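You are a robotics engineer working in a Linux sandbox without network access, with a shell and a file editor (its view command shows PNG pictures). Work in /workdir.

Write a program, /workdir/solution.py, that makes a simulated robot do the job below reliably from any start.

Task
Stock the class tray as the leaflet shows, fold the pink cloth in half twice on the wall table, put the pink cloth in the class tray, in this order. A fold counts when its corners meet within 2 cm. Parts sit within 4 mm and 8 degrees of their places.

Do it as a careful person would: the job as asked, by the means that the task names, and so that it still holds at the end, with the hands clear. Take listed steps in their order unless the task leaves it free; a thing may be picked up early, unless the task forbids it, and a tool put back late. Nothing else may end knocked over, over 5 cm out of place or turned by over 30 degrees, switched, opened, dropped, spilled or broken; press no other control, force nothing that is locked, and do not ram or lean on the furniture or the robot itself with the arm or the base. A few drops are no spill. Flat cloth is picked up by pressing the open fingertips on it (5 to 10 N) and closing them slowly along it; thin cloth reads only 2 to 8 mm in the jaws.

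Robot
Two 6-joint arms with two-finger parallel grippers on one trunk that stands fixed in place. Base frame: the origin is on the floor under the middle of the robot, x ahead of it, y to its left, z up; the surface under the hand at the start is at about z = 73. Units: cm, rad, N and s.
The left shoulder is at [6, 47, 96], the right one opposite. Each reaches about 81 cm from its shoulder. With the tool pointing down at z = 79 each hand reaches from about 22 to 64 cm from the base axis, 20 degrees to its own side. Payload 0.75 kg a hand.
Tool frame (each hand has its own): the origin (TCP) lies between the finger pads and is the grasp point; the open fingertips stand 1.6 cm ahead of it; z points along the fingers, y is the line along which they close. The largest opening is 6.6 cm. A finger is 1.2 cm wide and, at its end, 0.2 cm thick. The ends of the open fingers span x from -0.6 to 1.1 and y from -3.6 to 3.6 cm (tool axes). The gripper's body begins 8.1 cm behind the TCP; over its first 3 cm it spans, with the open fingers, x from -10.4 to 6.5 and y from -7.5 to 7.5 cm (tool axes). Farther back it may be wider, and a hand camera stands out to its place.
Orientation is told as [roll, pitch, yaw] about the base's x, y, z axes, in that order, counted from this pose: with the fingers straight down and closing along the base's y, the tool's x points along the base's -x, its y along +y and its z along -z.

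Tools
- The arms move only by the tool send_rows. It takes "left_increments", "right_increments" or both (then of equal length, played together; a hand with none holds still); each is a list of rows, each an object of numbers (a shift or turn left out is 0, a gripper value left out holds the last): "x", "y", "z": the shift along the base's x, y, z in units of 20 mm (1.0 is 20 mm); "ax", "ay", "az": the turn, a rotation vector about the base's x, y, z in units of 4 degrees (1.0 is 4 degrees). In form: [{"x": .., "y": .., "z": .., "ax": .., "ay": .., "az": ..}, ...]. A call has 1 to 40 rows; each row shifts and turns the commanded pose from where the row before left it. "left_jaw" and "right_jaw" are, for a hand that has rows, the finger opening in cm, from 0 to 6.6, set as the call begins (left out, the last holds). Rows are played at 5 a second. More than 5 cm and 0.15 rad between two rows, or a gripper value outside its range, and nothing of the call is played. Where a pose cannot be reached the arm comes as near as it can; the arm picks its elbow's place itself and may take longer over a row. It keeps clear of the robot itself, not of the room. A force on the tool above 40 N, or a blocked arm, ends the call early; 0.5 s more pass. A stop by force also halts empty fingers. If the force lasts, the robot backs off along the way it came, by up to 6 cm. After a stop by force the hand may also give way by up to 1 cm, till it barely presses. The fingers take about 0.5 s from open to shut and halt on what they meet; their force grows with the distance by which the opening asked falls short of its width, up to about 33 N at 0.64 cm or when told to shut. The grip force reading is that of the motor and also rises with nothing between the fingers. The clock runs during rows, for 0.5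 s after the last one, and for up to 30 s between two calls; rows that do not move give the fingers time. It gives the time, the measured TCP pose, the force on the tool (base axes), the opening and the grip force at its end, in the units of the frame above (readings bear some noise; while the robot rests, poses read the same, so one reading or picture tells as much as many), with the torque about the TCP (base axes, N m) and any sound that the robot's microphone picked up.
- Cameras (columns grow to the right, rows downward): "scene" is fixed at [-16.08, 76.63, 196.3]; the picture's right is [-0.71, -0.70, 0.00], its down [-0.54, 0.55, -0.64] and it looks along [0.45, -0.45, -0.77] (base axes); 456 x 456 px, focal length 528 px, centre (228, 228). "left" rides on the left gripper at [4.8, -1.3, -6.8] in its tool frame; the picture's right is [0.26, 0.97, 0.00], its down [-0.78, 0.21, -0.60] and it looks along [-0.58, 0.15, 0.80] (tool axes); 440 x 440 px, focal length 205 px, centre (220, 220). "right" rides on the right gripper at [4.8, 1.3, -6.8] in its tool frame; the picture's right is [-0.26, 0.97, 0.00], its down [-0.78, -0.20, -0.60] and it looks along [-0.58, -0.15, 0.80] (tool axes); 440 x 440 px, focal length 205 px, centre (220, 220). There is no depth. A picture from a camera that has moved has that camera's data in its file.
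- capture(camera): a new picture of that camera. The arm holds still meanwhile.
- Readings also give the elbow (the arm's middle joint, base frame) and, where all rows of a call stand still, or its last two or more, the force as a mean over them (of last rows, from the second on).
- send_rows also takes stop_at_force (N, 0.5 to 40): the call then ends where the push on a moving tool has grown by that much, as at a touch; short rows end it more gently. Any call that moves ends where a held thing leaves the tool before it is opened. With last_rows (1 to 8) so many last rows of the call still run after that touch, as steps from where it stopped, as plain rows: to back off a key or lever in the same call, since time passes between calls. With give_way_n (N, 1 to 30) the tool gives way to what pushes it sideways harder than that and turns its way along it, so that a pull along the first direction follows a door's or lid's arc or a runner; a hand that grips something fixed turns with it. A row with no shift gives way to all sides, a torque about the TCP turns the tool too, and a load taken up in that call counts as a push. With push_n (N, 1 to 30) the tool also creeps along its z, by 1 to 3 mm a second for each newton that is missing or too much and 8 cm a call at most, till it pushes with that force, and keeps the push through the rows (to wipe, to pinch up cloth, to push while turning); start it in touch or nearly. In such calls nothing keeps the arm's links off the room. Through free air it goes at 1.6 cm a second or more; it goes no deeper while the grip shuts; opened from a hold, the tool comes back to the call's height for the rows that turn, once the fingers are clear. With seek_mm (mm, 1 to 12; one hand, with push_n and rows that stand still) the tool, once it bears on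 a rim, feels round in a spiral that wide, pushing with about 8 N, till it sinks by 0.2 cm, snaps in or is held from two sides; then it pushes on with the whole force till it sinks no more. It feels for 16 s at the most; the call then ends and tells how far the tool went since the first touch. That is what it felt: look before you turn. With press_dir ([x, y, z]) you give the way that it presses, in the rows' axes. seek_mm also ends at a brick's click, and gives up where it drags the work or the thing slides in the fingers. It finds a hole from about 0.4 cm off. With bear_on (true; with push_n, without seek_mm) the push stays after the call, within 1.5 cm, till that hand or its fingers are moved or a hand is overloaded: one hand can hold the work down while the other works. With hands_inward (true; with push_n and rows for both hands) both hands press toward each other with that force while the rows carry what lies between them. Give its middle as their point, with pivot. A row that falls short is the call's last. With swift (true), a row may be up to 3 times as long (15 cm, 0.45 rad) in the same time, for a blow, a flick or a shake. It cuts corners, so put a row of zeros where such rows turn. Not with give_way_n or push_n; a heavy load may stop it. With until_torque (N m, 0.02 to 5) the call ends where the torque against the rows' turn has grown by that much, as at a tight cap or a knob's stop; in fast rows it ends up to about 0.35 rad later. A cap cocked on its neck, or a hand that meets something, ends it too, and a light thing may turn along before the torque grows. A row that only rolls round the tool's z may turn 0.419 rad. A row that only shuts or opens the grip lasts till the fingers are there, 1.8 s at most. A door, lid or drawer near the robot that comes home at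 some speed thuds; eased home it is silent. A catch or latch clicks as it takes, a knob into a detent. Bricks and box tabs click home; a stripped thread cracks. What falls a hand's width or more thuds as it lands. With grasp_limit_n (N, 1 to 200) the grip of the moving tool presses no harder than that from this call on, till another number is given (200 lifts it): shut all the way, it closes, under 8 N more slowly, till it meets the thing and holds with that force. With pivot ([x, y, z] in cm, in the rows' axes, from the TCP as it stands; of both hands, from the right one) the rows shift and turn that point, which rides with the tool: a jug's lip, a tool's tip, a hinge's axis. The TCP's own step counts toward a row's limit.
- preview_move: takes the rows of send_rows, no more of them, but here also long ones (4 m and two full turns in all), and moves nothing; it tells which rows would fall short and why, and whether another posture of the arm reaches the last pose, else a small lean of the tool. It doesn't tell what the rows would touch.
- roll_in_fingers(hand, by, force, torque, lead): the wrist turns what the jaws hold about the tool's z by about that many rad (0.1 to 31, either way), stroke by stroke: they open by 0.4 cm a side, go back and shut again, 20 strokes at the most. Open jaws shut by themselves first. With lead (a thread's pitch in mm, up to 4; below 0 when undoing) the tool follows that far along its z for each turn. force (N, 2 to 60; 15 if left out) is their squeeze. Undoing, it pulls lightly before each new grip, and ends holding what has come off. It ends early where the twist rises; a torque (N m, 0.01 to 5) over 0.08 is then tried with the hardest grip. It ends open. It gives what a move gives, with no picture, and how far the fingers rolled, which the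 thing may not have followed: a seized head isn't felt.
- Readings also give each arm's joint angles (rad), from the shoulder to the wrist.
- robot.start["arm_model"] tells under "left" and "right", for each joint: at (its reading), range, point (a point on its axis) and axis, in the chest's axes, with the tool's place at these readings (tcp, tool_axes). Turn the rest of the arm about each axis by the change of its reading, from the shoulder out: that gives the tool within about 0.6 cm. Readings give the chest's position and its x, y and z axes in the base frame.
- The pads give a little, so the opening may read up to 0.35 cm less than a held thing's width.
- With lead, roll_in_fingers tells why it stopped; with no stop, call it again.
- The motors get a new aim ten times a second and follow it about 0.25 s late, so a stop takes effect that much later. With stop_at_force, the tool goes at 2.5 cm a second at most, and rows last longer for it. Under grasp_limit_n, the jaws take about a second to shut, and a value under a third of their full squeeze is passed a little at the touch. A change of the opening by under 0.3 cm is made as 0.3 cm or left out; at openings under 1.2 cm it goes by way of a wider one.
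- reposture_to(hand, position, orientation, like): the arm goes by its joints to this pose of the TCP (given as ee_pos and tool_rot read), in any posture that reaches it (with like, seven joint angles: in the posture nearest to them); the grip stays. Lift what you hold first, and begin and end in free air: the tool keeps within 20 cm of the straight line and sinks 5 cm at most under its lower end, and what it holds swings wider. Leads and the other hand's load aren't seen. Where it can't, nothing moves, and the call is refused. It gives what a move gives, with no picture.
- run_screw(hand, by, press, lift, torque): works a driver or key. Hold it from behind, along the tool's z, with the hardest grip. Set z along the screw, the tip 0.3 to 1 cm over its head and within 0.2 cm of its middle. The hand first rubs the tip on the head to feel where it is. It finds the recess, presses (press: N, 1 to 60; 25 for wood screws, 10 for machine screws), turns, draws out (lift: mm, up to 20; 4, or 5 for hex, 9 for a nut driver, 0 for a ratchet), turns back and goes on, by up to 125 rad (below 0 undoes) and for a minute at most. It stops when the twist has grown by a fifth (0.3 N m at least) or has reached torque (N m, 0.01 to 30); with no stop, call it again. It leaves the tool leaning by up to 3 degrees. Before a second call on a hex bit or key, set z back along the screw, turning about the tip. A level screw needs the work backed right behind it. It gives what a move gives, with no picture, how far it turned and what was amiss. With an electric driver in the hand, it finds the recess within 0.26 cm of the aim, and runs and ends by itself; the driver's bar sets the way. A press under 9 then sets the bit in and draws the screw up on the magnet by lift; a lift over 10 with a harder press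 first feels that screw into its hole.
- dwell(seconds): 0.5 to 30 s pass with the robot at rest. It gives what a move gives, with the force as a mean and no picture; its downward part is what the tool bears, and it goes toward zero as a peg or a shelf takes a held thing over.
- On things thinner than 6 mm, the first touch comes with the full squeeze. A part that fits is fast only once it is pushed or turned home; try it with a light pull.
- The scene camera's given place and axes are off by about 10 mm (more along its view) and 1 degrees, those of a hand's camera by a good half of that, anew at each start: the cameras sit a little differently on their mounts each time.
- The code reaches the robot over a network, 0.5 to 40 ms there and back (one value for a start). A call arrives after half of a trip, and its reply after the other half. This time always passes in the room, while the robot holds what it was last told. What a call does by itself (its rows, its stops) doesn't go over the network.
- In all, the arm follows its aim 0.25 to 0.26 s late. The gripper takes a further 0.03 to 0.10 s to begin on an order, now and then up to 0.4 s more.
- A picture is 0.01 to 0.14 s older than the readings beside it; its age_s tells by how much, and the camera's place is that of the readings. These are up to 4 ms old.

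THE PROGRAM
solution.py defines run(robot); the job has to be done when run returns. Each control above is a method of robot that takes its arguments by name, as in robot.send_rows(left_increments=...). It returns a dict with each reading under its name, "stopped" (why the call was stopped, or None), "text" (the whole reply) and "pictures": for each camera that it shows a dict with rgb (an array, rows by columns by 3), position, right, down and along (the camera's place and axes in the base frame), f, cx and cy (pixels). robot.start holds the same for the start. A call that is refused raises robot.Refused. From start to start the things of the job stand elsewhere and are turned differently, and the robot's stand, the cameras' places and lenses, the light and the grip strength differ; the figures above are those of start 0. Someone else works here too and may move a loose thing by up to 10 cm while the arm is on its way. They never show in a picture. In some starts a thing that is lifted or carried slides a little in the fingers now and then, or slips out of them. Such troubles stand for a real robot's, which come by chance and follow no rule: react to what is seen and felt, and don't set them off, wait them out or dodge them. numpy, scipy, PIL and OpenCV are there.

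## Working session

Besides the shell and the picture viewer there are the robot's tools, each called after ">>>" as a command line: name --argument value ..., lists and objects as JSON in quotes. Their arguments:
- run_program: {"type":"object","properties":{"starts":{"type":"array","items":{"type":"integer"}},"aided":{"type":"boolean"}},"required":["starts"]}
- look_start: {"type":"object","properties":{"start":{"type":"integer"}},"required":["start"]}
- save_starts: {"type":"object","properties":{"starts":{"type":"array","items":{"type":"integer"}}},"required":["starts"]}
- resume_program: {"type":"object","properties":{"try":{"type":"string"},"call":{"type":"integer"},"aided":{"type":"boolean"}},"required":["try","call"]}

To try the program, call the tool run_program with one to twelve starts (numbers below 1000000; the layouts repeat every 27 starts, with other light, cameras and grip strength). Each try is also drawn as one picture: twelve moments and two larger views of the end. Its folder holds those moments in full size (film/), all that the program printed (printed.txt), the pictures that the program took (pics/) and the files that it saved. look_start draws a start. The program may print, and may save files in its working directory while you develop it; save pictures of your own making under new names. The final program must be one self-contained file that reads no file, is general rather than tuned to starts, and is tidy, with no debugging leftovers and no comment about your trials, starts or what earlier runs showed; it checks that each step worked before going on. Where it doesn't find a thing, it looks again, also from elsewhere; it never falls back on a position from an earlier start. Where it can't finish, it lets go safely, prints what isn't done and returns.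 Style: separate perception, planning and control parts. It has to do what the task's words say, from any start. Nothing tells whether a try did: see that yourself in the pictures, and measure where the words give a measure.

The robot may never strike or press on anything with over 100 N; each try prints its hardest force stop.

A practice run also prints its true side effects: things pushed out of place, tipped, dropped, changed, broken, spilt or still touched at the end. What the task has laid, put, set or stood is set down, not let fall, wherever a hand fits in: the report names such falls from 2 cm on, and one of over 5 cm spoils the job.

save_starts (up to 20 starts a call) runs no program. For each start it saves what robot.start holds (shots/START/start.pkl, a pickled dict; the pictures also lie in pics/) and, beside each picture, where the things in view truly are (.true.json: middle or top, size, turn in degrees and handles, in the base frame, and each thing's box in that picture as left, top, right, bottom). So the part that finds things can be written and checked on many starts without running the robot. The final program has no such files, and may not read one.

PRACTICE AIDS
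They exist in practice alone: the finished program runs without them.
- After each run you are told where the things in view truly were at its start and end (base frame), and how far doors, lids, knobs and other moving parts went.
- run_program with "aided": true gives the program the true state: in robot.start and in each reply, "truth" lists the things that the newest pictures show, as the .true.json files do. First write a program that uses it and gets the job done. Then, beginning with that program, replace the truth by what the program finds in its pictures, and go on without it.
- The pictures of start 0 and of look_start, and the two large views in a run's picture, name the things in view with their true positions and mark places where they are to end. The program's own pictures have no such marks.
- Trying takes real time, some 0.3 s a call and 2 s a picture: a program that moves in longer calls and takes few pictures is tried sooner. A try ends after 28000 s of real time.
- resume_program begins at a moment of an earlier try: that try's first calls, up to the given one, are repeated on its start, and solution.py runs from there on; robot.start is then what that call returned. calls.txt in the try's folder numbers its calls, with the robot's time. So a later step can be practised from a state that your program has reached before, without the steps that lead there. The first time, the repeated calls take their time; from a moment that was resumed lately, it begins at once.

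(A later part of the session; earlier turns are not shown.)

```bash
cd /workdir && cat src/r_fold.py && cat exp/s2.py && cat exp/dbg.py && cat build.py
```

```text
# ======================================================================================
# The job: the cloth
# ======================================================================================

STRETCH = 0.9
STRIP_LOOKS = [(17, 22, 92, 0, 5, 0), (6, 22, 90, 0, 0, 0)]


class Folder:
    """Shifts the cloth, folds it twice and lays it in the tray."""

    def __init__(self, station):
        self.station, self.room = station, station.room
        self.left, self.right = self.arms = station.arms
        self.kinematics = [arm.kinematics for arm in self.arms]
        self.size = cloth_size(self.room.cloth)
        self.hang = (self.size[0] - PINCH_OPENING) / 2 + 0.3

    def touch_down(self, poses, opening, force):
        """Bring both hands down on the cloth until they press on it and hold it taut between them."""
        for arm, pose in zip(self.arms, poses):
            self.station.travel(arm, pose.shifted(-7 * arm.kinematics.sign * LEFT), jaw=opening)
        glide(self.arms, [pose.shifted(3 * UP) for pose in poses], 2.5)
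        glide(self.arms, [pose.shifted(1.0 * UP) for pose in poses], 0.7)
        for arm, pose in 2 * list(zip(self.arms, poses)):
            miss = (pose(TIP) - arm.pose(TIP)) * [1, 1, 0]
            if norm(miss) > 0.2:
                arm.nudge(TIP, arm.pose(TIP) + miss)
        glide(self.arms, [pose.shifted(0.4 * UP) for pose in poses], 0.2)
        glide(self.arms, [pose.shifted(-0.2 * UP) for pose in poses], 0.2)
        press({arm: [{"y": -arm.kinematics.sign * STRETCH / 4 / ROW_SHIFT}] * 4 + [{}] for arm in self.arms}, force)

    def lift_off(self, height):
        glide(self.arms, [arm.pose.shifted(height * UP) for arm in self.arms], 1.0)

    def slide(self, near_edge):
        poses, shifts = zip(*plan_slide(self.kinematics, self.room, near_edge))
        self.touch_down(poses, 0.0, 4)
        say('  pressed', [(a.pose.p - p.p, a.force[2].item()) for a, p in zip(self.arms, poses)], shifts)  #D
        press({arm: [dict(zip("xyz", (shift / ROW_SHIFT / 8).tolist()))] * 8 + [{}] for arm, shift in zip(self.arms, shifts)}, 4)
        say('  slid', [(a.pose.p - p.p, a.force[2].item()) for a, p in zip(self.arms, poses)])  #D
        self.lift_off(4)
        self.station.look_for_cloth()

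    def clear_front_strip(self):
        """Slide the open cloth back until a spool has room in front of it."""
        for _ in range(3):
            say('strip', *bare_spot(self.room), tcloth())  #D
            if bare_spot(self.room)[1] > 5.8:
                return
            self.slide(self.room.low[0] + 6.8)

    def draw_near(self):
        """Slide the open cloth forward, off the leaflet's foot; that also smooths it."""
        self.station.look_for_cloth()
        for _ in range(2):
            if self.room.cloth[[0, 3], 0].mean() > self.room.low[0] + 2.5:
                self.slide(self.room.low[0] + 0.7)

    def aim_pinches(self):
        """Each hand looks from above its own end of the cloth, so that its camera's errors are its own."""
        corners = self.room.cloth.copy()
        for arm, pose, own_end in zip(self.arms, plan_pinches(self.kinematics, corners), ([2, 3], [0, 1])):
            self.station.travel(arm, pose.shifted(15 * UP), jaw=6.6)
            seen = find_cloth([arm.look()])
            dbgcloth('aim', seen - corners)  #D
            if abs(seen - corners)[own_end].max() < 1.5:
                corners[own_end] = seen[own_end]
        return plan_pinches(self.kinematics, corners)

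    @staticmethod
    def holds_cloth(arm):
        return 0.05 < arm.width < 1.0

    @staticmethod
    def shut(arm):
        """Grip cloth; a bunch that keeps the fingers apart gets a chance to settle."""
        arm.jaws(0.0, 3)
        for _ in range(2):
            if arm.width > 0.55:
                say('  JAM', arm.width)  #D
                arm.jaws(1.8, 3)
                arm.jaws(0.0, 5)

    def pinch(self):
        """Pinch up both ends of the line that halves the cloth; gives the hands' poses there."""
        for _ in range(4):
            self.draw_near()
            poses = self.aim_pinches()
            c0 = own()  #D
            self.touch_down(poses, PINCH_OPENING, 10)
            level_fingertips(self.arms, 10)
            press({arm: [{}] * 10 for arm in self.arms}, 10, jaw=0.0, grasp_limit_n=7.5)
            play({arm: [{}] * 3 for arm in self.arms}, 0.0, grasp_limit_n=200)
            say('  grab', [(a.pose.p - p.p, a.width, round(degrees(acos(-p.R[2, 2])))) for a, p in zip(self.arms, poses)])  #D
            self.right.look(); dbg(None, '', None); say('P pinch', PINCH_OPENING, None if c0 is None else (own() - c0)[[0, 3, 1, 2], 0])  #D
            self.lift_off(3)
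            glide(self.arms, [pose.shifted(5 * UP) for pose in poses], 1.0)
            self.right.look(); c0 = own(); say('P tent', [a.width for a in self.arms], None if c0 is None else np.array([2 * (c0[i, 0].mean() - a.pose(TIP)[0]) for a, i in zip(self.arms, ([0, 3], [1, 2]))]))  #D
            if all(map(self.holds_cloth, self.arms)):
                return poses
            say('TROUBLE pinch')  #D
            glide(self.arms, [pose.shifted(1.0 * UP) for pose in poses], 1.0)
            play({arm: [{}] * 4 for arm in self.arms}, 6.6)
            self.lift_off(6)
        raise Trouble("the cloth could not be pinched up")

    def lead(self, paths):
        done = move_together(self.arms, paths)
        say('  led', [(a.pose.p - p[-1].p, a.width) for a, p in zip(self.arms, paths)])  #D
        if not done or not all(map(self.holds_cloth, self.arms)):
            raise Trouble("the cloth slipped out of the fingers")

    @staticmethod
    def withdraw(arm, opening, shift):
        """Open the fingers and draw them out of the cloth."""
        arm.jaws(opening, 3)
        arm.move(arm.pose.shifted(shift), step=1.0)
        arm.move(arm.pose.shifted(8 * UP), step=2.0)

    def look_at_strip(self, places):
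        front = self.room.low[0]
        views = []
        for place in places:
            self.station.go(self.left, look_pose(self.left, front + place[0], *place[1:]), jaw=6.6)
            views.append(self.left.look())
        dbgcloth('strip', find_cloth(views, depth=self.size[1]))  #D
        return find_cloth(views, depth=self.size[1])

    def first_fold(self):
        """Halve the cloth and draw its near end over the table's edge; the right hand keeps its hold. Gives the strip's corners."""
        front = self.room.low[0]
        for paths in plan_first_fold(self.kinematics, self.pinch(), self.hang, front):
            self.lead(paths)
            shot('f1', self.left, (self.left.pose(TIP) + self.right.pose(TIP)) / 2)  #D
        self.withdraw(self.left, 2.5, -3 * self.left.pose.R[:, 2])
        corners = self.look_at_strip(STRIP_LOOKS)
        for _ in range(3):
            missing = OVERHANG - self.overhang(corners)
            say('  missing', missing)  #D
            if not missing > 0.5:
                break
            self.right.move(self.right.pose.shifted(-min(missing, 2.0) * AHEAD), step=0.5)
            corners = self.look_at_strip(STRIP_LOOKS[::-1])
        return corners

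    def overhang(self, strip):
        """How far the open corner sticks out over the table's edge, judged from both ends of the strip."""
        return self.room.low[0] - np.nanmean([strip[3, 0], strip[2, 0] - self.size[1]])

    def take_open_corner(self, corners):
        """Reach under the open corner where it sticks out over the table's edge, and grip both layers."""
        arm = self.left
        edge, inward = np.array([self.room.low[0], corners[3, 1] - 0.6, TABLE_Z]), EDGE_BITE - self.overhang(corners)
        scoops = [plan_edge_scoop(arm.kinematics, edge, inward, roll) for roll in (8, 20, 30, 40)]
        self.station.go(arm, scoops[0][0][0], jaw=6.0)
        down, under = next((scoop for scoop in scoops if arm.can_follow(scoop[0] + scoop[1])), scoops[-1])
        say('  scoop', scoops.index([down, under]))  #D
        arm.move(*down, step=1.2)
        arm.move(*under, step=0.6)
        shot('under', arm, edge, under[-1])  #D
        for opening, rise in ((3.6, 0.5), (1.6, 0.8), (0.0, 1.0)):
            arm.move(holding_pose(arm.kinematics, edge + [inward, -2.7, rise], EDGE_TILT, 0, opening), step=1.0, jaw=opening)
        self.shut(arm)
        shot('shut', arm, edge); self.right.look(); dbg(None, '', None)  #D
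        if not self.holds_cloth(arm):
            raise Trouble("the left hand could not take the cloth's corners")

    def second_fold(self, strip):
        """Gives the middle of the packet."""
        self.take_open_corner(strip)
        tips = [arm.pose(TIP) for arm in self.arms]
        plan = SecondFold(self.kinematics, tips)
        for paths in plan.lift(strip[2, 0]):
            self.lead(paths)
        view, corner = self.left.look(), np.array([PACKET_END, strip[2, 1] + 2.0, CLOTH_Z])
        seen, end = open_corner(view, corner), find_cloth([view], self.left.pose(TIP)[0] + 2.5)
        dbgcloth('free end', np.array([seen, end[1], end[2]]))  #D
        corner = corner if np.isnan(seen).any() else seen
        yaw = np.clip(np.nan_to_num(bearing(corner - end[1]) - pi / 2), -0.15, 0.15)
        self.lead(plan.close(self.left.pose(TIP), corner - 1.2 * AHEAD, yaw))
        for _ in range(3):
            seen = open_corner(self.left.look(), corner)
            corner = corner if np.isnan(seen).any() else seen
            miss = (corner - rot_z(yaw) @ FLAP - self.left.pose(TIP)) * [1, 1, 0]
            dbgcloth('corner', np.array([seen, miss]))  #D
            if norm(miss) < 0.3:
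                break
            glide(self.arms, [arm.pose.shifted(0.85 * miss) for arm in self.arms], 0.4)
        shot('closed', self.left, corner); self.right.look(); dbg(None, '', None)  #D
        self.withdraw(self.right, 2.0, [0, -3.5, 1.5])
        self.station.go(self.right, self.right.pose.shifted(-12 * LEFT))
        self.withdraw(self.left, 1.5, [0, 4.0, 1.5])
        shot('done', self.left, corner)  #D
        return corner - [self.size[1] / 4, self.size[0] / 4, 0]

    def find_packet(self, near):
        """The corners of the twice folded cloth, which should lie near this point."""
        views = []
        for pose in looks_round(self.right.kinematics, self.room, near):
            self.station.travel(self.right, pose, jaw=6.6)
            views.append(self.right.look())
            corners = find_cloth(views)
            dbgcloth('packet', corners)  #D
            if len(views) > 1 and not np.isnan(corners).any():
                return corners
        raise Trouble("the folded cloth is nowhere to be seen")

    def fold(self):
        """Gives the corners of the packet."""
        corners = self.find_packet(self.second_fold(self.first_fold()))
        say('packet size', cloth_size(corners) - self.size[::-1] / 2)  #D
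        if abs(cloth_size(corners) - self.size[::-1] / 2).max() > 2.5:
            raise Trouble("the second fold did not come out even")
        return corners

    def work_upper_finger(self, point, azimuth, tilt, openings):
        """Open or shut the right hand while its lower finger stays where it is."""
        for opening in openings:
            self.right.move(scooping_pose(self.right.kinematics, point, azimuth, tilt, opening), step=1.0, jaw=opening)

    def scoop(self, corners):
        """Slip a finger under the packet's spine and grip it; gives the place and the azimuth of the grip."""
        arm = self.right
        spine, azimuth = plan_scoop(arm.kinematics, corners)
        before, under = (scooping_pose(arm.kinematics, spine + u * heading(azimuth), azimuth, SCOOP_TILT, 6.6) for u in (-1.5, SCOOP_DEPTH))
        say('  clear', degrees(azimuth), clearance(before, 6.6, self.room.fixtures()), arm.kinematics.inverse(before))  #D
        self.station.travel(arm, before, jaw=6.6)
        arm.move(before.shifted(2.5 * UP), step=2.0)
        arm.move(before, step=1.0)
        say('  low', arm.pose.p - before.p, arm.force)  #D
        arm.move(under, step=0.6)
        say('  under', arm.pose.p - under.p, arm.force); shot('under', arm, spine)  #D
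        grip = spine + SPINE_BITE * heading(azimuth)
        for opening, rise in ((6.6, 0.7), (4.5, 1.1), (2.5, 1.45), (1.2, 1.7), (0.0, 1.7)):
            self.work_upper_finger(grip + rise * UP, azimuth, SCOOP_TILT, [opening])
        self.shut(arm)
        shot('spine', arm, spine)  #D
        return grip, azimuth

    def take_packet(self, corners):
        """Gives the place and the azimuth of the grip; a thin reading means that only the outer layer is in the jaws."""
        arm = self.right
        for least in (0.19, 0.19, 0.05, 0.05):
            grip, azimuth = self.scoop(corners)
            if least < arm.width < 1.0:
                return grip, azimuth
            say('TROUBLE scoop')  #D
            self.work_upper_finger(grip + 0.8 * UP, azimuth, SCOOP_TILT, [3.0])
            self.withdraw(arm, 3.0, 0.7 * UP - 5.0 * heading(azimuth))
            corners = self.find_packet(corners.mean(0))
        raise Trouble("the folded cloth could not be picked up")

    def stow(self, corners):
        arm, tray = self.right, self.room.tray
        grip, azimuth = self.take_packet(corners)
        for path in plan_stowing(arm.kinematics, tray, grip, azimuth, cloth_size(corners)[0] - SPINE_BITE):
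            if not arm.move(*path, step=1.2) or not self.holds_cloth(arm):
                raise Trouble("the cloth slipped out of the fingers")
            shot('stow', arm, tray.pose([tray.COMPARTMENT, 0, 0]))  #D
        azimuth = bearing(path[-1].R[:, 2])
        self.work_upper_finger(path[-1](TIP), azimuth, 46, (1.5, 3.0))
        arm.move(arm.pose.shifted(2.5 * UP - 3.5 * heading(azimuth)), step=1.0)
        corners = self.find_packet(tray.pose([tray.COMPARTMENT, 0, 0]))
        say('stowed', tray.pose.local(corners)[:, :2].ravel(), tcloth())  #D
        if not tray.contains(corners):
            raise Trouble("the cloth does not lie wholly in the tray's big compartment")


def go(robot):
    no=int(os.getcwd().split('start')[-1])
    st=Station(robot);st.get_to_know_room();G['room']=r=st.room
    say('room',robot.n,r.low,r.tray and r.tray.fit,len(r.parts),np.degrees(st.left.offsets),np.degrees(st.right.offsets))
    S=Stocker(st);F=Folder(st);P=leaflet_parts()
    F.clear_front_strip()
    if no<270:
        for p in P:
            try: S.stock(p);say('DONE',p,robot.n,robot.t,tcloth())
            except Trouble as t: say('FAILED',p,t);return
    c=F.fold();say('DONE fold',robot.n)
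    keep(st,F,c)
    F.stow(c);say('DONE stow',robot.n)
    st.let_go()
import pickle,os,time
np.set_printoptions(precision=2,suppress=True,linewidth=170)
OUT=open('out.txt','w');G={}
def say(*a): print(*[f'{x:.2f}' if isinstance(x,float) else x for x in a],file=OUT,flush=True)
class Rec:
    def __init__(s,robot): s.r=robot; s.start=robot.start; s.Refused=robot.Refused; s.truth=robot.start.get('truth'); s.n=0; G['r']=s; s.t=0
    def __getattr__(s,name):
        def call(**k):
            if s.n>G.get('limit',900): raise RuntimeError('call limit')
            r=getattr(s.r,name)(**k); s.n+=1
            if name=='capture': s.truth=r.get('truth')
            else:
                s.t=r.get('t',s.t)
                if r.get('stopped'): say('STOP',s.n,r['stopped'][:200])
            return r
        return call
_look=Arm.look
def look(s):
    G['v']=v=_look(s);G['im']=None;return v
Arm.look=look
def canvas():
    if G.get('im') is None: G['im']=cv2.resize(np.clip(G['v'].rgb,0,255).astype(np.uint8)[...,::-1],None,fx=2,fy=2,interpolation=cv2.INTER_CUBIC)
    return G['im']
def dots(pts,col):
    v=G['v'];u=v.project(pts);im=canvas()
    for p in u[v.sees(u)]: cv2.circle(im,tuple(np.round((p*2+.5)*4).astype(int).tolist()),5,col,-1,cv2.LINE_AA,2)
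    cv2.imwrite(f"d{G['r'].n:04d}.jpg",im[::-1,::-1],[cv2.IMWRITE_JPEG_QUALITY,92])
def truth(name): return [t for t in G['r'].truth or [] if name in t['name']]
def dbg(arm,tag,part,*more):
    v=G['v'];G['part']=part
    pickle.dump(dict(rgb=v.rgb.astype(np.float16),cam=(v.camera.p,v.camera.R),tool=(v.tool.p,v.tool.R),free=v.free,f=v.f,part=part and (part.colour,part.centre,part.axis),tag=tag,truth=G['r'].truth),open(f"v{G['r'].n:04d}.pkl",'wb'))
    if part is None: return dots(np.array([[0,0,300.]]),(0,0,0))
    dots(part_outline(part,v.camera.p)[0],(0,255,0))
    t=G['t']=min(truth(part.kind.name),key=lambda t:norm(t['centre']-part.centre),default=None)
    say(' ',G['r'].n,tag,part.centre,f'fit {part.fit:.2f}',*more,*(('t-e',t['centre']-part.centre,t['tilt']) if t else ()))
def dbgtray(arm,tray):
    dots(tray.pose(tray.edges(tray.pose.local(G['v'].camera.p),G['room'].stocked)[0]),(0,0,255))
    T=[t for t in truth('class tray') if 'centre' in t]
    if T and G.get('t'):
        P=Pose([*T[0]['centre'][:2],73],rot_z(radians(T[0]['yaw']+90)))
        say('    REL',G['part'].kind.name,P.local(G['t']['centre'])-tray.pose.local(G['part'].centre),T[0]['centre'][:2],T[0]['yaw'],f'{tray.fit:.2f}')
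def desc(m):
    if m.pose is None: return 'NONE'
    z=m.pose.R[:,2];return f"cost {m.cost:.1f} lean {degrees(acos(-z[2])):.0f} az {degrees(bearing(z)):.0f} open {m.opening:.1f}"
def run(robot):
    robot=Rec(robot);t0=time.time()
    try: go(robot)
    except Exception:
        import traceback;say(traceback.format_exc()[-700:])
    say('end',robot.n,robot.t,time.time()-t0,time.process_time())
def own():
    t=truth('cloth');return np.array(t[0]['own_corners']) if t else None
def fm(c): return ' | '.join(' '.join(f'{v:.1f}' for v in p) for p in c)+f" spread {norm(c[:,None]-c,axis=2).max():.1f}"
def tcloth(): return None if own() is None else fm(own())
def dbgcloth(tag,c):
    ok=~np.isnan(c).any(1);dots(np.vstack([edge_points([G['v']])[0],[[0,0,300.]]]),(255,0,0))
    if ok.sum()>1: dots(np.vstack([np.linspace(a,b,30) for a,b in zip(c[ok],np.roll(c[ok],1,0))]),(0,255,0))
    say(' ',G['r'].n,tag,c[:,:2].ravel(),'T',tcloth())
def shot(tag,arm,O,goal=None):
    arm.look();dbg(None,tag,None);c=own();say('P',G['r'].n,tag,'' if c is None else fm(c-O),arm.width,'tip',arm.pose(TIP)-O,*(('miss',arm.pose.p-goal.p) if goal else ()))

def keep(st,*more):
    r=st.robot
    st.robot=st.left.robot=st.right.robot=None
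    import types,sys
    m=sys.modules.setdefault(Station.__module__,types.ModuleType(Station.__module__));m.__dict__.update({k:v for k,v in globals().items() if isinstance(v,type)})
    pickle.dump((st,more),open(f'state{r.n}.pkl','wb'));say('KEPT',r.n)
    st.robot=st.left.robot=st.right.robot=r
def restore(robot,src,again=False):
    import glob,types,sys
    m=sys.modules.setdefault(Station.__module__,types.ModuleType(Station.__module__));m.__dict__.update({k:v for k,v in globals().items() if isinstance(v,type)})
    no=os.getcwd().split('start')[-1];f=sorted(glob.glob(f'/workdir/runs/{src}_start{no}/state*.pkl'))[-1]
    st,more=pickle.load(open(f,'rb'));st.robot=st.left.robot=st.right.robot=robot;robot.n=int(f.split('state')[-1][:-4]);G['room']=st.room
    if again:
        robot.n=0
        for a in st.arms: a.take(robot.start);a.guess_aim(0.5)
    return st,*more
import sys,glob
parts=sorted(glob.glob('/workdir/src/[a-w]_*.py'))
txt=''.join(open(p).read() for p in parts)
open('/workdir/lib.py','w').write(txt)
for e in sys.argv[1:]: txt+=open(e).read()
open('/workdir/solution.py','w').write(txt.rstrip()+'\n')

# undefined-name check
import symtable, builtins
_src=open('solution.py').read();_t=symtable.symtable(_src,'solution.py','exec')
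_def={s.get_name() for s in _t.get_symbols() if s.is_assigned() or s.is_imported() or s.is_namespace()}|set(dir(builtins))
_used=set()
def _walk(t):
    for s in t.get_symbols():
        if s.is_referenced() and (s.is_global() or t is _t):
            _used.add(s.get_name())
            if s.get_name() not in _def: print('UNDEFINED',s.get_name(),'in',t.get_name())
    for c in t.get_children(): _walk(c)
_walk(_t)
if '-u' in sys.argv or len(sys.argv)==1: print('unused:',sorted(_def-set(dir(builtins))-_used))
```

```bash
cd /workdir && cat src/h_plan.py src/q_stock.py
```

```text
# ======================================================================================
# Planning: grasps, places and routes
# ======================================================================================

TRAVEL_Z = TABLE_Z + 8.7
GRIP_HEIGHT = {SPOOL: -0.1, TUBE: 2.2, POT: 0.8}
MOUTHS = {SPOOL: Tray.PEG_TOP, TUBE: 2.76, POT: 1.83}
BEST_PITCH = {SPOOL: radians(20), TUBE: radians(35), POT: radians(30)}


def grid(xs, ys, zs):
    return np.stack(np.meshgrid(xs, ys, zs), -1).reshape(-1, 3)


@lru_cache
def hand_points(opening):
    """Points on the gripper, in its frame."""
    fingers = [grid(np.linspace(-0.5 - 0.3 * back, 1.05 + 0.17 * back, 4),
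                    np.outer([-1, 1], opening / 2 + np.array([0, 0.3 + 0.41 * back])).ravel(), [1.6 - back])
               for back in (0, 0.5, 1, 1.5, 2, 2.6, 3.3, 4, 5, 6, 7, 8.3)]
    return np.vstack([*fingers,
                      grid([-2.6, 0, 2.6], np.linspace(-7.5, 7.5, 11), [-8.1, -11.1]),
                      grid([-10.4, -8, -5.5], [-2.5, 0, 2.5], [-8.1, -10.5, -13]),
                      grid([3.5, 5, 6.5], [-3, -1, 1, 3], [-6.5, -8.1, -10.5]),
                      grid([-4, 4], [-4, 0, 4], [-14, -17, -20, -23])])


class Room:
    """All that is known of the table and of what stands on it."""

    def __init__(self, low, high, board, leaflet):
        self.low, self.high, self.board, self.leaflet = low, high, board, leaflet
        self.tray = self.cloth = self.spots = None
        self.parts, self.stocked = {}, []

    def seated(self, part):
        return replace(part, centre=self.tray.pose(part.place + part.kind.half * UP), axis=self.tray.pose.R[:, 2])

    def is_seated(self, part):
        miss = self.tray.pose.local(part.foot) - part.place
        return norm(miss[:2]) < 0.45 and abs(miss[2]) < 0.55 and part.axis[2] > 0.985

    def things(self, skip=None):
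        loose = [part for part in self.parts.values() if skip is None or part.colour != skip.colour]
        return loose + [self.seated(part) for part in self.stocked]

    def floors(self):
        table = Box(Pose([0, 0, 0]), self.low - 5 * UP, self.high)
        return [table] + [thing.solids()[0] for thing in (self.board, self.tray) if thing]

    def fixtures(self):
        """The wall, the robot's own deck and the leaflet."""
        origin = Pose([0, 0, 0])
        solids = [Box(origin, (self.high[0] - 0.3, -99, 0), (120, 99, 200)), Box(origin, (-30, -40, 0), (17, 40, 83))]
        return solids + ([self.leaflet] if self.leaflet else [])

    def obstacles(self, skip=None):
        solids = self.fixtures() + [solid for thing in (self.board, self.tray) if thing for solid in thing.solids()[1:]]
        return solids + [solid for part in self.things(skip) for solid in part.solids()]


def distances(solids, points):
    low, high = points.min(0), points.max(0)
    near = [s for s in solids if norm(s.centre - np.clip(s.centre, low, high)) < s.size + 3]
    return np.min([s.distance(points) for s in near] + [np.full(len(points), 9.0)], 0)


def clearance(pose, opening, obstacles, floors=()):
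    """The room round the hand, less an allowance that grows with the distance from the fingertips."""
    local = hand_points(opening)
    points, allowance = pose(local), 0.06 * (1.6 - local[:, 2])
    room = (distances(obstacles, points) - allowance).min()
    return -1.0 if floors and (distances(floors, points) - allowance).min() < 0 else room


def posture_cost(kinematics, pose):
    """How awkward a pose and the lift from it are for the arm; infinite if out of reach."""
    if pose.R[2, 2] > -0.55 or abs(pose.R[2, 1]) > 0.36:
        return np.inf
    lifted = pose.shifted(9 * UP)
    span = max(kinematics.wrist_range(pose), kinematics.wrist_range(lifted))
    if span > 59.7:
        return np.inf
    q = kinematics.inverse(pose)
    spare, bend = np.minimum(q - kinematics.LOW, kinematics.HIGH - q), min(q[4], kinematics.inverse(lifted)[4])
    if spare.min() < 0.04 or bend < 0.1:
        return np.inf
    return (0.1 * max(span - 54, 0) ** 2 + 8 * np.maximum(0.3 - spare, 0).max() + 6 * max(0.35 - bend, 0)
            + 0.5 * q[3] ** 2 + 0.1 * q[5] ** 2 + 8 * pose.R[2, 1] ** 2)


def crowding_cost(room):
    return np.inf if room < -0.15 else 6 * max(1.2 - room, 0) ** 3


def axis_frame(axis):
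    first, second = across(axis)
    return np.c_[first, second, axis]


def spins(part):
    """Frames with z along the part's axis; for a lying part, only those whose x is about vertical."""
    if part.upright:
        return [axis_frame(part.axis) @ rot_z(a) for a in np.radians(np.arange(0, 360, 10))]
    side = unit(np.cross(UP, part.axis))
    level = np.c_[np.cross(side, part.axis), side, part.axis]
    return [level @ rot_z(a) for a in np.radians([-20, -10, 0, 10, 20, 160, 170, 180, 190, 200])]


Move = namedtuple("Move", "cost pose opening", defaults=(np.inf, None, 0.0))


def best_move(moves):
    return min(moves, key=lambda move: move.cost, default=Move())


def plan_grasp(kinematics, room, part, pitch):
    """The best way to take a part with the fingers at this angle to its axis."""
    obstacles, floors, kind, moves = room.obstacles(part), room.floors(), part.kind, []
    height = GRIP_HEIGHT[kind] if abs(pitch) < 1.0 else 0.0
    for frame in spins(part):
        axes = frame @ tool_axes(0, pitch)
        pose = Pose(part.centre + height * part.axis - axes @ PAD, axes)
        cost = posture_cost(kinematics, pose)
        if cost == np.inf:
            continue
        for spare in (2.1, 1.2):
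            opening = min(2 * kind.radius + spare, 6.6)
            tips = np.vstack([pose(hand_points(width)[:16]) for width in (opening, 2 * kind.radius)])
            rise = max((0.75 if part.upright else 0.2) - distances(floors, tips).min(), 0)
            lifted = pose.shifted(rise * unit(UP - axes[2, 1] * axes[:, 1]))
            bite = (lifted(hand_points(0)[:16]) - part.centre)[:, 2].min() - (0.4 if part.upright else -0.2) * min(kind.half, 1)
            if bite < 0 or (part.upright and kind is not SPOOL):
                gap = clearance(lifted, opening, obstacles, floors)
                moves.append(Move(cost + crowding_cost(gap) + 0.8 * (2.1 - spare) + 0.5 * rise, lifted, opening))
    return best_move(moves)


def holding_poses(held, goal):
    """Tool poses that bring a held part (given in the tool's frame) to the goal."""
    frame = axis_frame(held.axis)
    if not goal.upright:
        side = unit(np.cross(held.axis, np.cross([0, 1, 0], held.axis)))
        frame = np.c_[np.cross(side, held.axis), side, held.axis]
    return [Pose(goal.centre - spin @ frame.T @ held.centre, spin @ frame.T) for spin in spins(goal)]


def plan_release(kinematics, room, held, goals, heights=(0.0,), present=None):
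    """The best pose for letting go at one of the goals (cost, part); the part may be let go a little high."""
    obstacles, moves = room.obstacles(held), []
    floors = [Box(floor.pose.shifted(-0.25 * UP), -floor.half, floor.half) for floor in room.floors()]
    for goal_cost, goal in goals:
        for pose in holding_poses(held, goal):
            cost = goal_cost + posture_cost(kinematics, pose)
            if present and norm(present.p - pose.p) < 12:
                cost += min(10 * present.gap(pose)[1], 2.0)
            for height, spare in product(heights, (2.1, 0.8)) if cost < np.inf else ():
                opening, raised = min(2 * held.kind.radius + spare, 6.6), pose.shifted(height * UP)
                gap = clearance(raised, opening, obstacles, floors)
                fall_cost = 2 * height + 40 * (height > 2)
                moves.append(Move(cost + crowding_cost(gap) + fall_cost + 0.3 * (2.1 - spare), raised, opening))
    return best_move(moves)


def mouth_of(part):
    """Where the part's foot enters its cup or meets its peg, in the tray's frame."""
    return np.r_[part.place[:2], MOUTHS[part.kind]]


def release_heights(part):
    return (0.0, 0.6, 1.2, 1.7, 2.4) if part.kind is SPOOL else (0.0,)


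def plan_carry(kinematics, room, part, goals, heights=(0.0,)):
    """The grasp that suits both where the part is and where it is to go."""
    moves = []
    for pitch in np.radians(np.arange(-20, 51, 5) if part.upright else np.arange(40, 141, 10)):
        grasp = plan_grasp(kinematics, room, part, pitch)
        cost = grasp.cost + 3 * (pitch - BEST_PITCH[part.kind]) ** 2 * part.upright
        if cost < best_move(moves).cost:
            release = plan_release(kinematics, room, part.moved(grasp.pose.inverse()), goals, heights)
            moves.append(grasp._replace(cost=cost + release.cost))
    return best_move(moves)


def relay_spot(room, shoulders, part):
    """A smooth, free spot on the cloth that both hands reach."""
    points, creases = room.spots
    span = np.max([norm((points - shoulder)[:, :2], axis=1) for shoulder in shoulders], 0)
    room_round = distances(room.obstacles(part), points + UP)
    return points[np.argmin(span + 500 * creases + 3 * np.maximum(7 - room_round, 0))]


def bare_spot(room):
    """Where both hands reach the bare strip between the table's front edge and the cloth, and its width there."""
    near_edge, ys = room.cloth[[0, 3]], np.arange(-8.0, 5.0)
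    widths = np.minimum(np.interp(ys, near_edge[:, 1], near_edge[:, 0]) - room.low[0], 9.0)
    best = np.argmax(np.minimum(widths, 7.0) - 0.03 * abs(ys + 2))
    return np.array([room.low[0] + widths[best] / 2 + 0.1, ys[best], TABLE_Z]), widths[best]


def relay_goals(part, spot):
    """Standing on the spot, or else lying there, best with the cap toward the robot."""
    goals = [(0.0, replace(part, centre=spot + part.kind.half * UP, axis=UP))]
    if not part.upright:
        goals += [(10 + 2 * turn ** 2, replace(part, centre=spot + part.kind.radius * UP, axis=heading(pi + turn)))
                  for turn in np.radians(np.arange(-180, 180, 20))]
    return goals


def looks_round(kinematics, room, point):
    """Poses from which the hand's camera sees the surroundings of a point from several sides."""
    away, poses = (point - kinematics.shoulder) * [1, 1, 0], []
    for short, aside in ((5, -8), (5, 8), (15, 5), (15, -5)):
        azimuth = bearing(away) + aside / norm(away)
        for span in np.clip(norm(away) - short, 28, 60) - np.arange(0, 20, 3):
            lean = radians(np.interp(span, (50, 60), (-12, 15)))
            pose = Pose(kinematics.shoulder + span * heading(azimuth) - 4 * UP, tool_axes(azimuth, lean))
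            if kinematics.reaches(pose) and clearance(pose, 6.6, room.obstacles()) > 1.5:
                poses.append(pose)
                break
    return poses


def raised(pose, load=None):
    """The pose, lifted until the hand and its load are above all that stands on the table."""
    points = hand_points(6.6) if load is None else np.vstack([hand_points(6.6), load.hull()])
    return pose.shifted(max(TRAVEL_Z - pose(points)[:, 2].min(), 0) * UP)


def plan_route(kinematics, room, start, goal, load=None):
    """Poses from above the start to above the goal, swung by the joints and drawn in where needed."""
    ends = [raised(start, load), raised(goal, load)]
    first, last = (kinematics.inverse(pose) for pose in ends)
    count = max(2, ceil(abs(last - first).max() / 0.15))
    obstacles, routes = room.obstacles(load), []
    for inward in (0, 5, 10, 16):
        route = []
        for share in np.arange(1, count) / count:
            pose = kinematics.forward(first + share * (last - first))
            pull = inward * min(1, 3 * share, 3 - 3 * share) * unit((kinematics.shoulder - pose.p) * [1, 1, 0])
            route.append(raised(pose.shifted(pull), load))
        routes.append((min(min(clearance(pose, 6.6, obstacles) for pose in route), 1.0) - 0.01 * inward, route))
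    return [ends[0], *max(routes, key=lambda route: route[0])[1], ends[1]]


# ======================================================================================
# The job: stocking the tray
# ======================================================================================

DIP_JOINTS = [WAIST, SHOULDER, WRIST]
SEARCH_PATTERN = [(0, 0), (0, 0), (-0.15, 0), (0.15, 0), (0, 0.15), (0, -0.15), (0, 0), (-0.25, 0), (0.25, 0)]


class Stocker:
    """Brings the parts to the tray; the left hand sets each down for the right one in the middle of the table."""

    def __init__(self, station):
        self.station, self.room = station, station.room
        self.left, self.right = station.arms
        self.last_seen = None

    def stock(self, part):
        self.last_seen, troubles = None, []
        for _ in range(14):
            if part.colour not in self.room.parts:
                self.station.look_for(part, self.last_seen)
            try:
                if self.advance(self.room.parts[part.colour]):
                    return
            except Trouble as trouble:
                say('TROUBLE', G['r'].n, part, trouble)  #D
                troubles.append(str(trouble))
                self.room.parts.pop(part.colour, None)
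                self.station.let_go()
                if len(troubles) > 5:
                    break
        raise Trouble(troubles[-1] if troubles else f"the {part} could not be stood up")

    def advance(self, part):
        """Take the part one step nearer to its place; true once it sits there."""
        room, self.last_seen = self.room, part.centre
        if room.is_seated(part):
            room.stocked.append(room.parts.pop(part.colour))
            return True
        if part.upright:
            grasp = plan_carry(self.right.kinematics, room, part, [(0, room.seated(part))], release_heights(part))
            if grasp.pose:
                held = self.pick(self.right, part, grasp)
                return held is not None and self.insert(held)
        goals = self.relay(part)
        arm, grasp = min(((arm, plan_carry(arm.kinematics, room, part, goals)) for arm in self.station.arms),
                         key=lambda choice: choice[1].cost)
        if grasp.pose is None:
            raise Trouble(f"no hand can get at the {part}")
        held = self.pick(arm, part, grasp)
        if held:
            self.put_down(arm, goals)
        return False

    def relay(self, part):
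        """Spools catch in cloth, so they go beside it; tubes and pots go on it, where they cannot roll."""
        if part.kind is SPOOL:
            return relay_goals(part, bare_spot(self.room)[0])
        return relay_goals(part, relay_spot(self.room, [arm.kinematics.shoulder for arm in self.station.arms], part))

    def sight(self, arm, part, radius):
        view = arm.look()
        seen = refit_part(part, view, radius)
        dbg(arm, 'sight', seen or part)  #D
        if seen is None:
            raise Trouble(f"the {part} is not where it was")
        return seen if seen.upright else with_cap_found(seen, [view])

    def pick(self, arm, part, grasp):
        """Take a part and lift it a little; gives it in the tool's frame, or None if the grasp needs new thought."""
        say('pick', arm.side, part, part.centre, part.axis, desc(grasp))  #D
        self.station.travel(arm, grasp.pose.shifted(-5 * grasp.pose.R[:, 2]), jaw=6.6)
        seen = self.sight(arm, part, 3.0)
        if norm(seen.centre - part.centre) > 1.2 or seen.axis @ part.axis < 0.95:
            self.room.parts[part.colour] = seen
            return None
        pose = grasp.pose.shifted(seen.centre - part.centre)
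        arm.move(raised(pose), pose.shifted(3.0 * UP), step=2.0, jaw=grasp.opening)
        seen = self.sight(arm, seen, 1.5)
        pose = grasp.pose.turned(np.cross(part.axis, seen.axis) * (not part.upright), part.centre).shifted(seen.centre - part.centre)
        arm.move(pose.shifted(0.15 * UP), step=1.2)
        for _ in range(2):
            if norm(arm.pose(PAD) - pose(PAD)) > 0.18:
                arm.nudge(PAD, pose(PAD))
        say('  at', arm.pose.p - pose.p)  #D
        arm.jaws(0.0, 6, grasp_limit_n=7)
        arm.jaws(0.0, grasp_limit_n=200)
        say('  width', arm.width, arm.reply[arm.side + '_gripper_force'], arm.pose.p - pose.p)  #D
        held = seen.moved(arm.pose.inverse())
        if not (self.holds(arm, part) and arm.move(arm.pose.shifted(2 * UP), step=1.0)):
            raise Trouble(f"the fingers did not get hold of the {part}")
        arm.load = replace(held, centre=held.centre * [1, 0, 1], axis=unit(held.axis * [1, 0, 1]))
        del self.room.parts[part.colour]
        return arm.load

    @staticmethod
    def holds(arm, part):
        return abs(arm.width - 2 * part.kind.radius + 0.2) < 0.45

    def carry(self, arm, pose):
        try:
            self.station.travel(arm, pose, arm.load)
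        finally:
            self.last_seen = arm.pose.p

    def feel(self, arm, screens=()):
        """Look at the held part, except where things may hide it; gives the view."""
        if not self.holds(arm, arm.load):
            raise Trouble(f"the {arm.load} slipped out of the fingers")
        view = arm.look()
        found = refit_held(arm.load, view.without(screens))
        dbg(arm, 'held', found.moved(view.tool), norm(found.centre - arm.load.centre), found.centre)  #D
        if found.fit > 0.35:
            arm.load = found
        return view

    def put_down(self, arm, goals):
        """Set the held part down without pressing on it."""
        for _ in range(3):
            release = plan_release(arm.kinematics, self.room, arm.load, goals)
            if release.pose is None:
                raise Trouble(f"the {arm.load} cannot be set down as it is held")
            goal = arm.load.moved(release.pose)
            self.carry(arm, release.pose)
            arm.move(release.pose.shifted(2.5 * UP), step=2.0)
            self.feel(arm)
            pose = min(holding_poses(arm.load, goal), key=lambda pose: pose.gap(release.pose)[1])
            if pose.gap(release.pose)[1] < 0.15:
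                break
        arm.move(pose.shifted(0.9 * UP), step=1.0)
        middle = arm.load.centre
        for _ in range(3):
            above = (arm.pose(middle) - goal.centre)[2]
            if above > 0.35:
                arm.nudge(middle, arm.pose(middle) - (above - 0.2) * UP)
        say('  down', arm.pose.p - pose.p, arm.force)  #D
        self.room.parts[goal.colour] = replace(goal, centre=arm.pose(middle) - (arm.pose(middle) - goal.centre) * UP)
        self.station.release(arm, release.opening)

    def refit_tray(self, view, stock, reaches):
        """False if the tray is not where it was."""
        tray = fit_tray(self.room.tray, stock, view.without(self.room.parts.values()), reaches)
        if tray.fit > 0.4:
            self.room.tray = tray
        dbgtray(self.right, tray)  #D
        return tray.fit > 0.4

    def survey(self, reaches=(10, 6, 4, 3, 2, 2), screens=()):
        """Look at the part in the right hand and at the tray behind it."""
        view = self.feel(self.right, screens)
        return self.refit_tray(view.without([self.right.load.moved(view.tool)]), self.room.stocked, reaches)

    def insert(self, part):
        """Bring the held part into its place; true if it is seen to sit there."""
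        arm, room = self.right, self.room
        for aside in SEARCH_PATTERN:
            release = self.hover(part)
            if release.pose is None:
                break
            if self.line_up(aside) and self.dip():
                self.lower(part.place[2] + max((release.pose(arm.load.foot) - room.seated(part).foot)[2], 0.25))
                self.station.release(arm, release.opening)
                return self.check_seat(part)
        self.put_down(arm, self.relay(part))
        return False

    def foot_miss(self):
        """Where the held part's foot is, from the middle of its mouth, in the tray's axes."""
        return self.room.tray.pose.local(self.right.pose(self.right.load.foot)) - mouth_of(self.right.load)

    def lean(self):
        return norm(np.cross(self.right.pose.R @ self.right.load.axis, self.room.tray.pose.R[:, 2]))

    def hover(self, part):
        """Hold the part upright just above its mouth, in a way that will let the fingers go; gives that release."""
        arm, room, height = self.right, self.room, 0.9
        for _ in range(8):
            release = plan_release(arm.kinematics, room, arm.load, [(0, room.seated(part))], release_heights(part), arm.pose)
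            miss = self.foot_miss()
            say('  hover', part, miss, 'lean', degrees(self.lean()), desc(release))  #D
            if release.pose is None:
                break
            turn = arm.pose.gap(release.pose)[1]
            if norm(miss[:2]) < 0.8 and 0.4 < miss[2] < 1.6 and self.lean() < 0.045 and turn < 0.2:
                return release
            if miss[2] < 0.4 and norm(miss[:2]) < 3:
                arm.move(arm.pose.shifted((1.4 - miss[2]) * UP), step=1.0)
            if norm(miss[:2]) > 3 or turn > 0.3:
                self.carry(arm, release.pose)
                if not self.survey((20, 14, 10, 8, 6, 4, 3, 2, 2)):
                    self.station.look_for_tray(arm.load)
            else:
                pose = release.pose.shifted(room.tray.pose(mouth_of(part) + height * UP) - release.pose(arm.load.foot))
                arm.move(pose.shifted(0.8 * UP), pose, step=1.5)
                self.survey()
                height += np.clip(0.9 - self.foot_miss()[2], -0.3, 0.7)
        return Move()

    def line_up(self, aside):
        """Shift the part until a turn of the shoulder alone would lead its foot into the mouth."""
        arm = self.right
        for _ in range(4):
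            for attempt in range(4):
                if self.foot_miss()[2] < 0.15 or self.lean() > 0.075:
                    return False
                turns = arm.turns_to(arm.load.foot, self.room.tray.pose(mouth_of(arm.load) + [*aside, 0]), DIP_JOINTS)
                turns[SHOULDER] = 0.0
                off = norm(arm.kinematics.forward(arm.q + arm.offsets + turns)(arm.load.foot) - arm.pose(arm.load.foot))
                say('    off', off)  #D
                if off < (0.06 if attempt else 0.1):
                    break
                arm.turn(turns)
            if attempt == 0:
                break
            self.survey()
        return True

    def dip(self):
        """Lower the lined-up part; true if its foot is seen to have entered the mouth."""
        arm, part, tray = self.right, self.right.load, self.room.tray.pose
        slant = arm.turns_to(part.foot, tray(mouth_of(part) - 0.4 * UP), DIP_JOINTS) * np.eye(6)[SHOULDER]
        onward = arm.turns_to(part.foot, arm.pose(part.foot) - 0.55 * UP, DIP_JOINTS)
        arm.turn(slant / 3, slant * 2 / 3, slant, slant, slant + onward, free=False)
        say('  dipped', self.foot_miss(), arm.force)  #D
        if self.foot_miss()[2] > 0.15 or -0.6 < self.foot_miss()[2] < -0.2:
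            arm.turn(onward, 1.5 * onward, free=False)
        cup = replace(part, centre=tray(mouth_of(part) + (0.2 - part.kind.half) * UP), axis=tray.R[:, 2])
        self.survey(screens=[] if part.kind is SPOOL else [cup])
        miss = self.foot_miss()
        say('  PECK', part.kind.name, miss, 'IN' if miss[2] < -0.4 and norm(miss[:2]) < 0.55 else 'blocked', arm.force)  #D
        return miss[2] < -0.4 and norm(miss[:2]) < 0.55

    def lower(self, level):
        """Slide the part down its hole or peg until its foot is at this level of the tray."""
        arm, tray = self.right, self.room.tray.pose
        now = arm.load.moved(arm.pose)
        start = arm.pose.turned(np.cross(now.axis, tray.R[:, 2]), now.foot).shifted(tray(np.r_[now.place[:2], level]) - now.foot)
        for _ in range(6):
            height = tray.local(arm.pose(arm.load.foot))[2]
            if height < level + 0.25:
                return
            arm.move(start.shifted(max(height - 2.0 - level, 0) * tray.R[:, 2]), step=0.7)
            say('  lower', tray.local(arm.pose(arm.load.foot)) - [*arm.load.place[:2], level], arm.force)  #D
            if tray.local(arm.pose(arm.load.foot))[2] > height - 0.1:
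                return

    def check_seat(self, part):
        room, view = self.room, self.right.look()
        G['part'] = room.seated(part); G['t'] = None  #D
        self.refit_tray(view.without([room.seated(part)]), room.stocked, (12, 8, 6, 4, 3, 2, 2))
        seen = fit_part(room.seated(part), [view], [8, 8, 8, 40, 40, 40], (4, 3, 2, 2))
        dbg(self.right, 'seated', seen, room.tray.pose.local(seen.foot) - part.place, part_quality(seen, [view]));dbgtray(self.right, room.tray)  #D
        if part_quality(seen, [view]) < 0.15 or not room.is_seated(seen):
            raise Trouble(f"the {part} did not go home")
        room.stocked.append(part)
        return True
```

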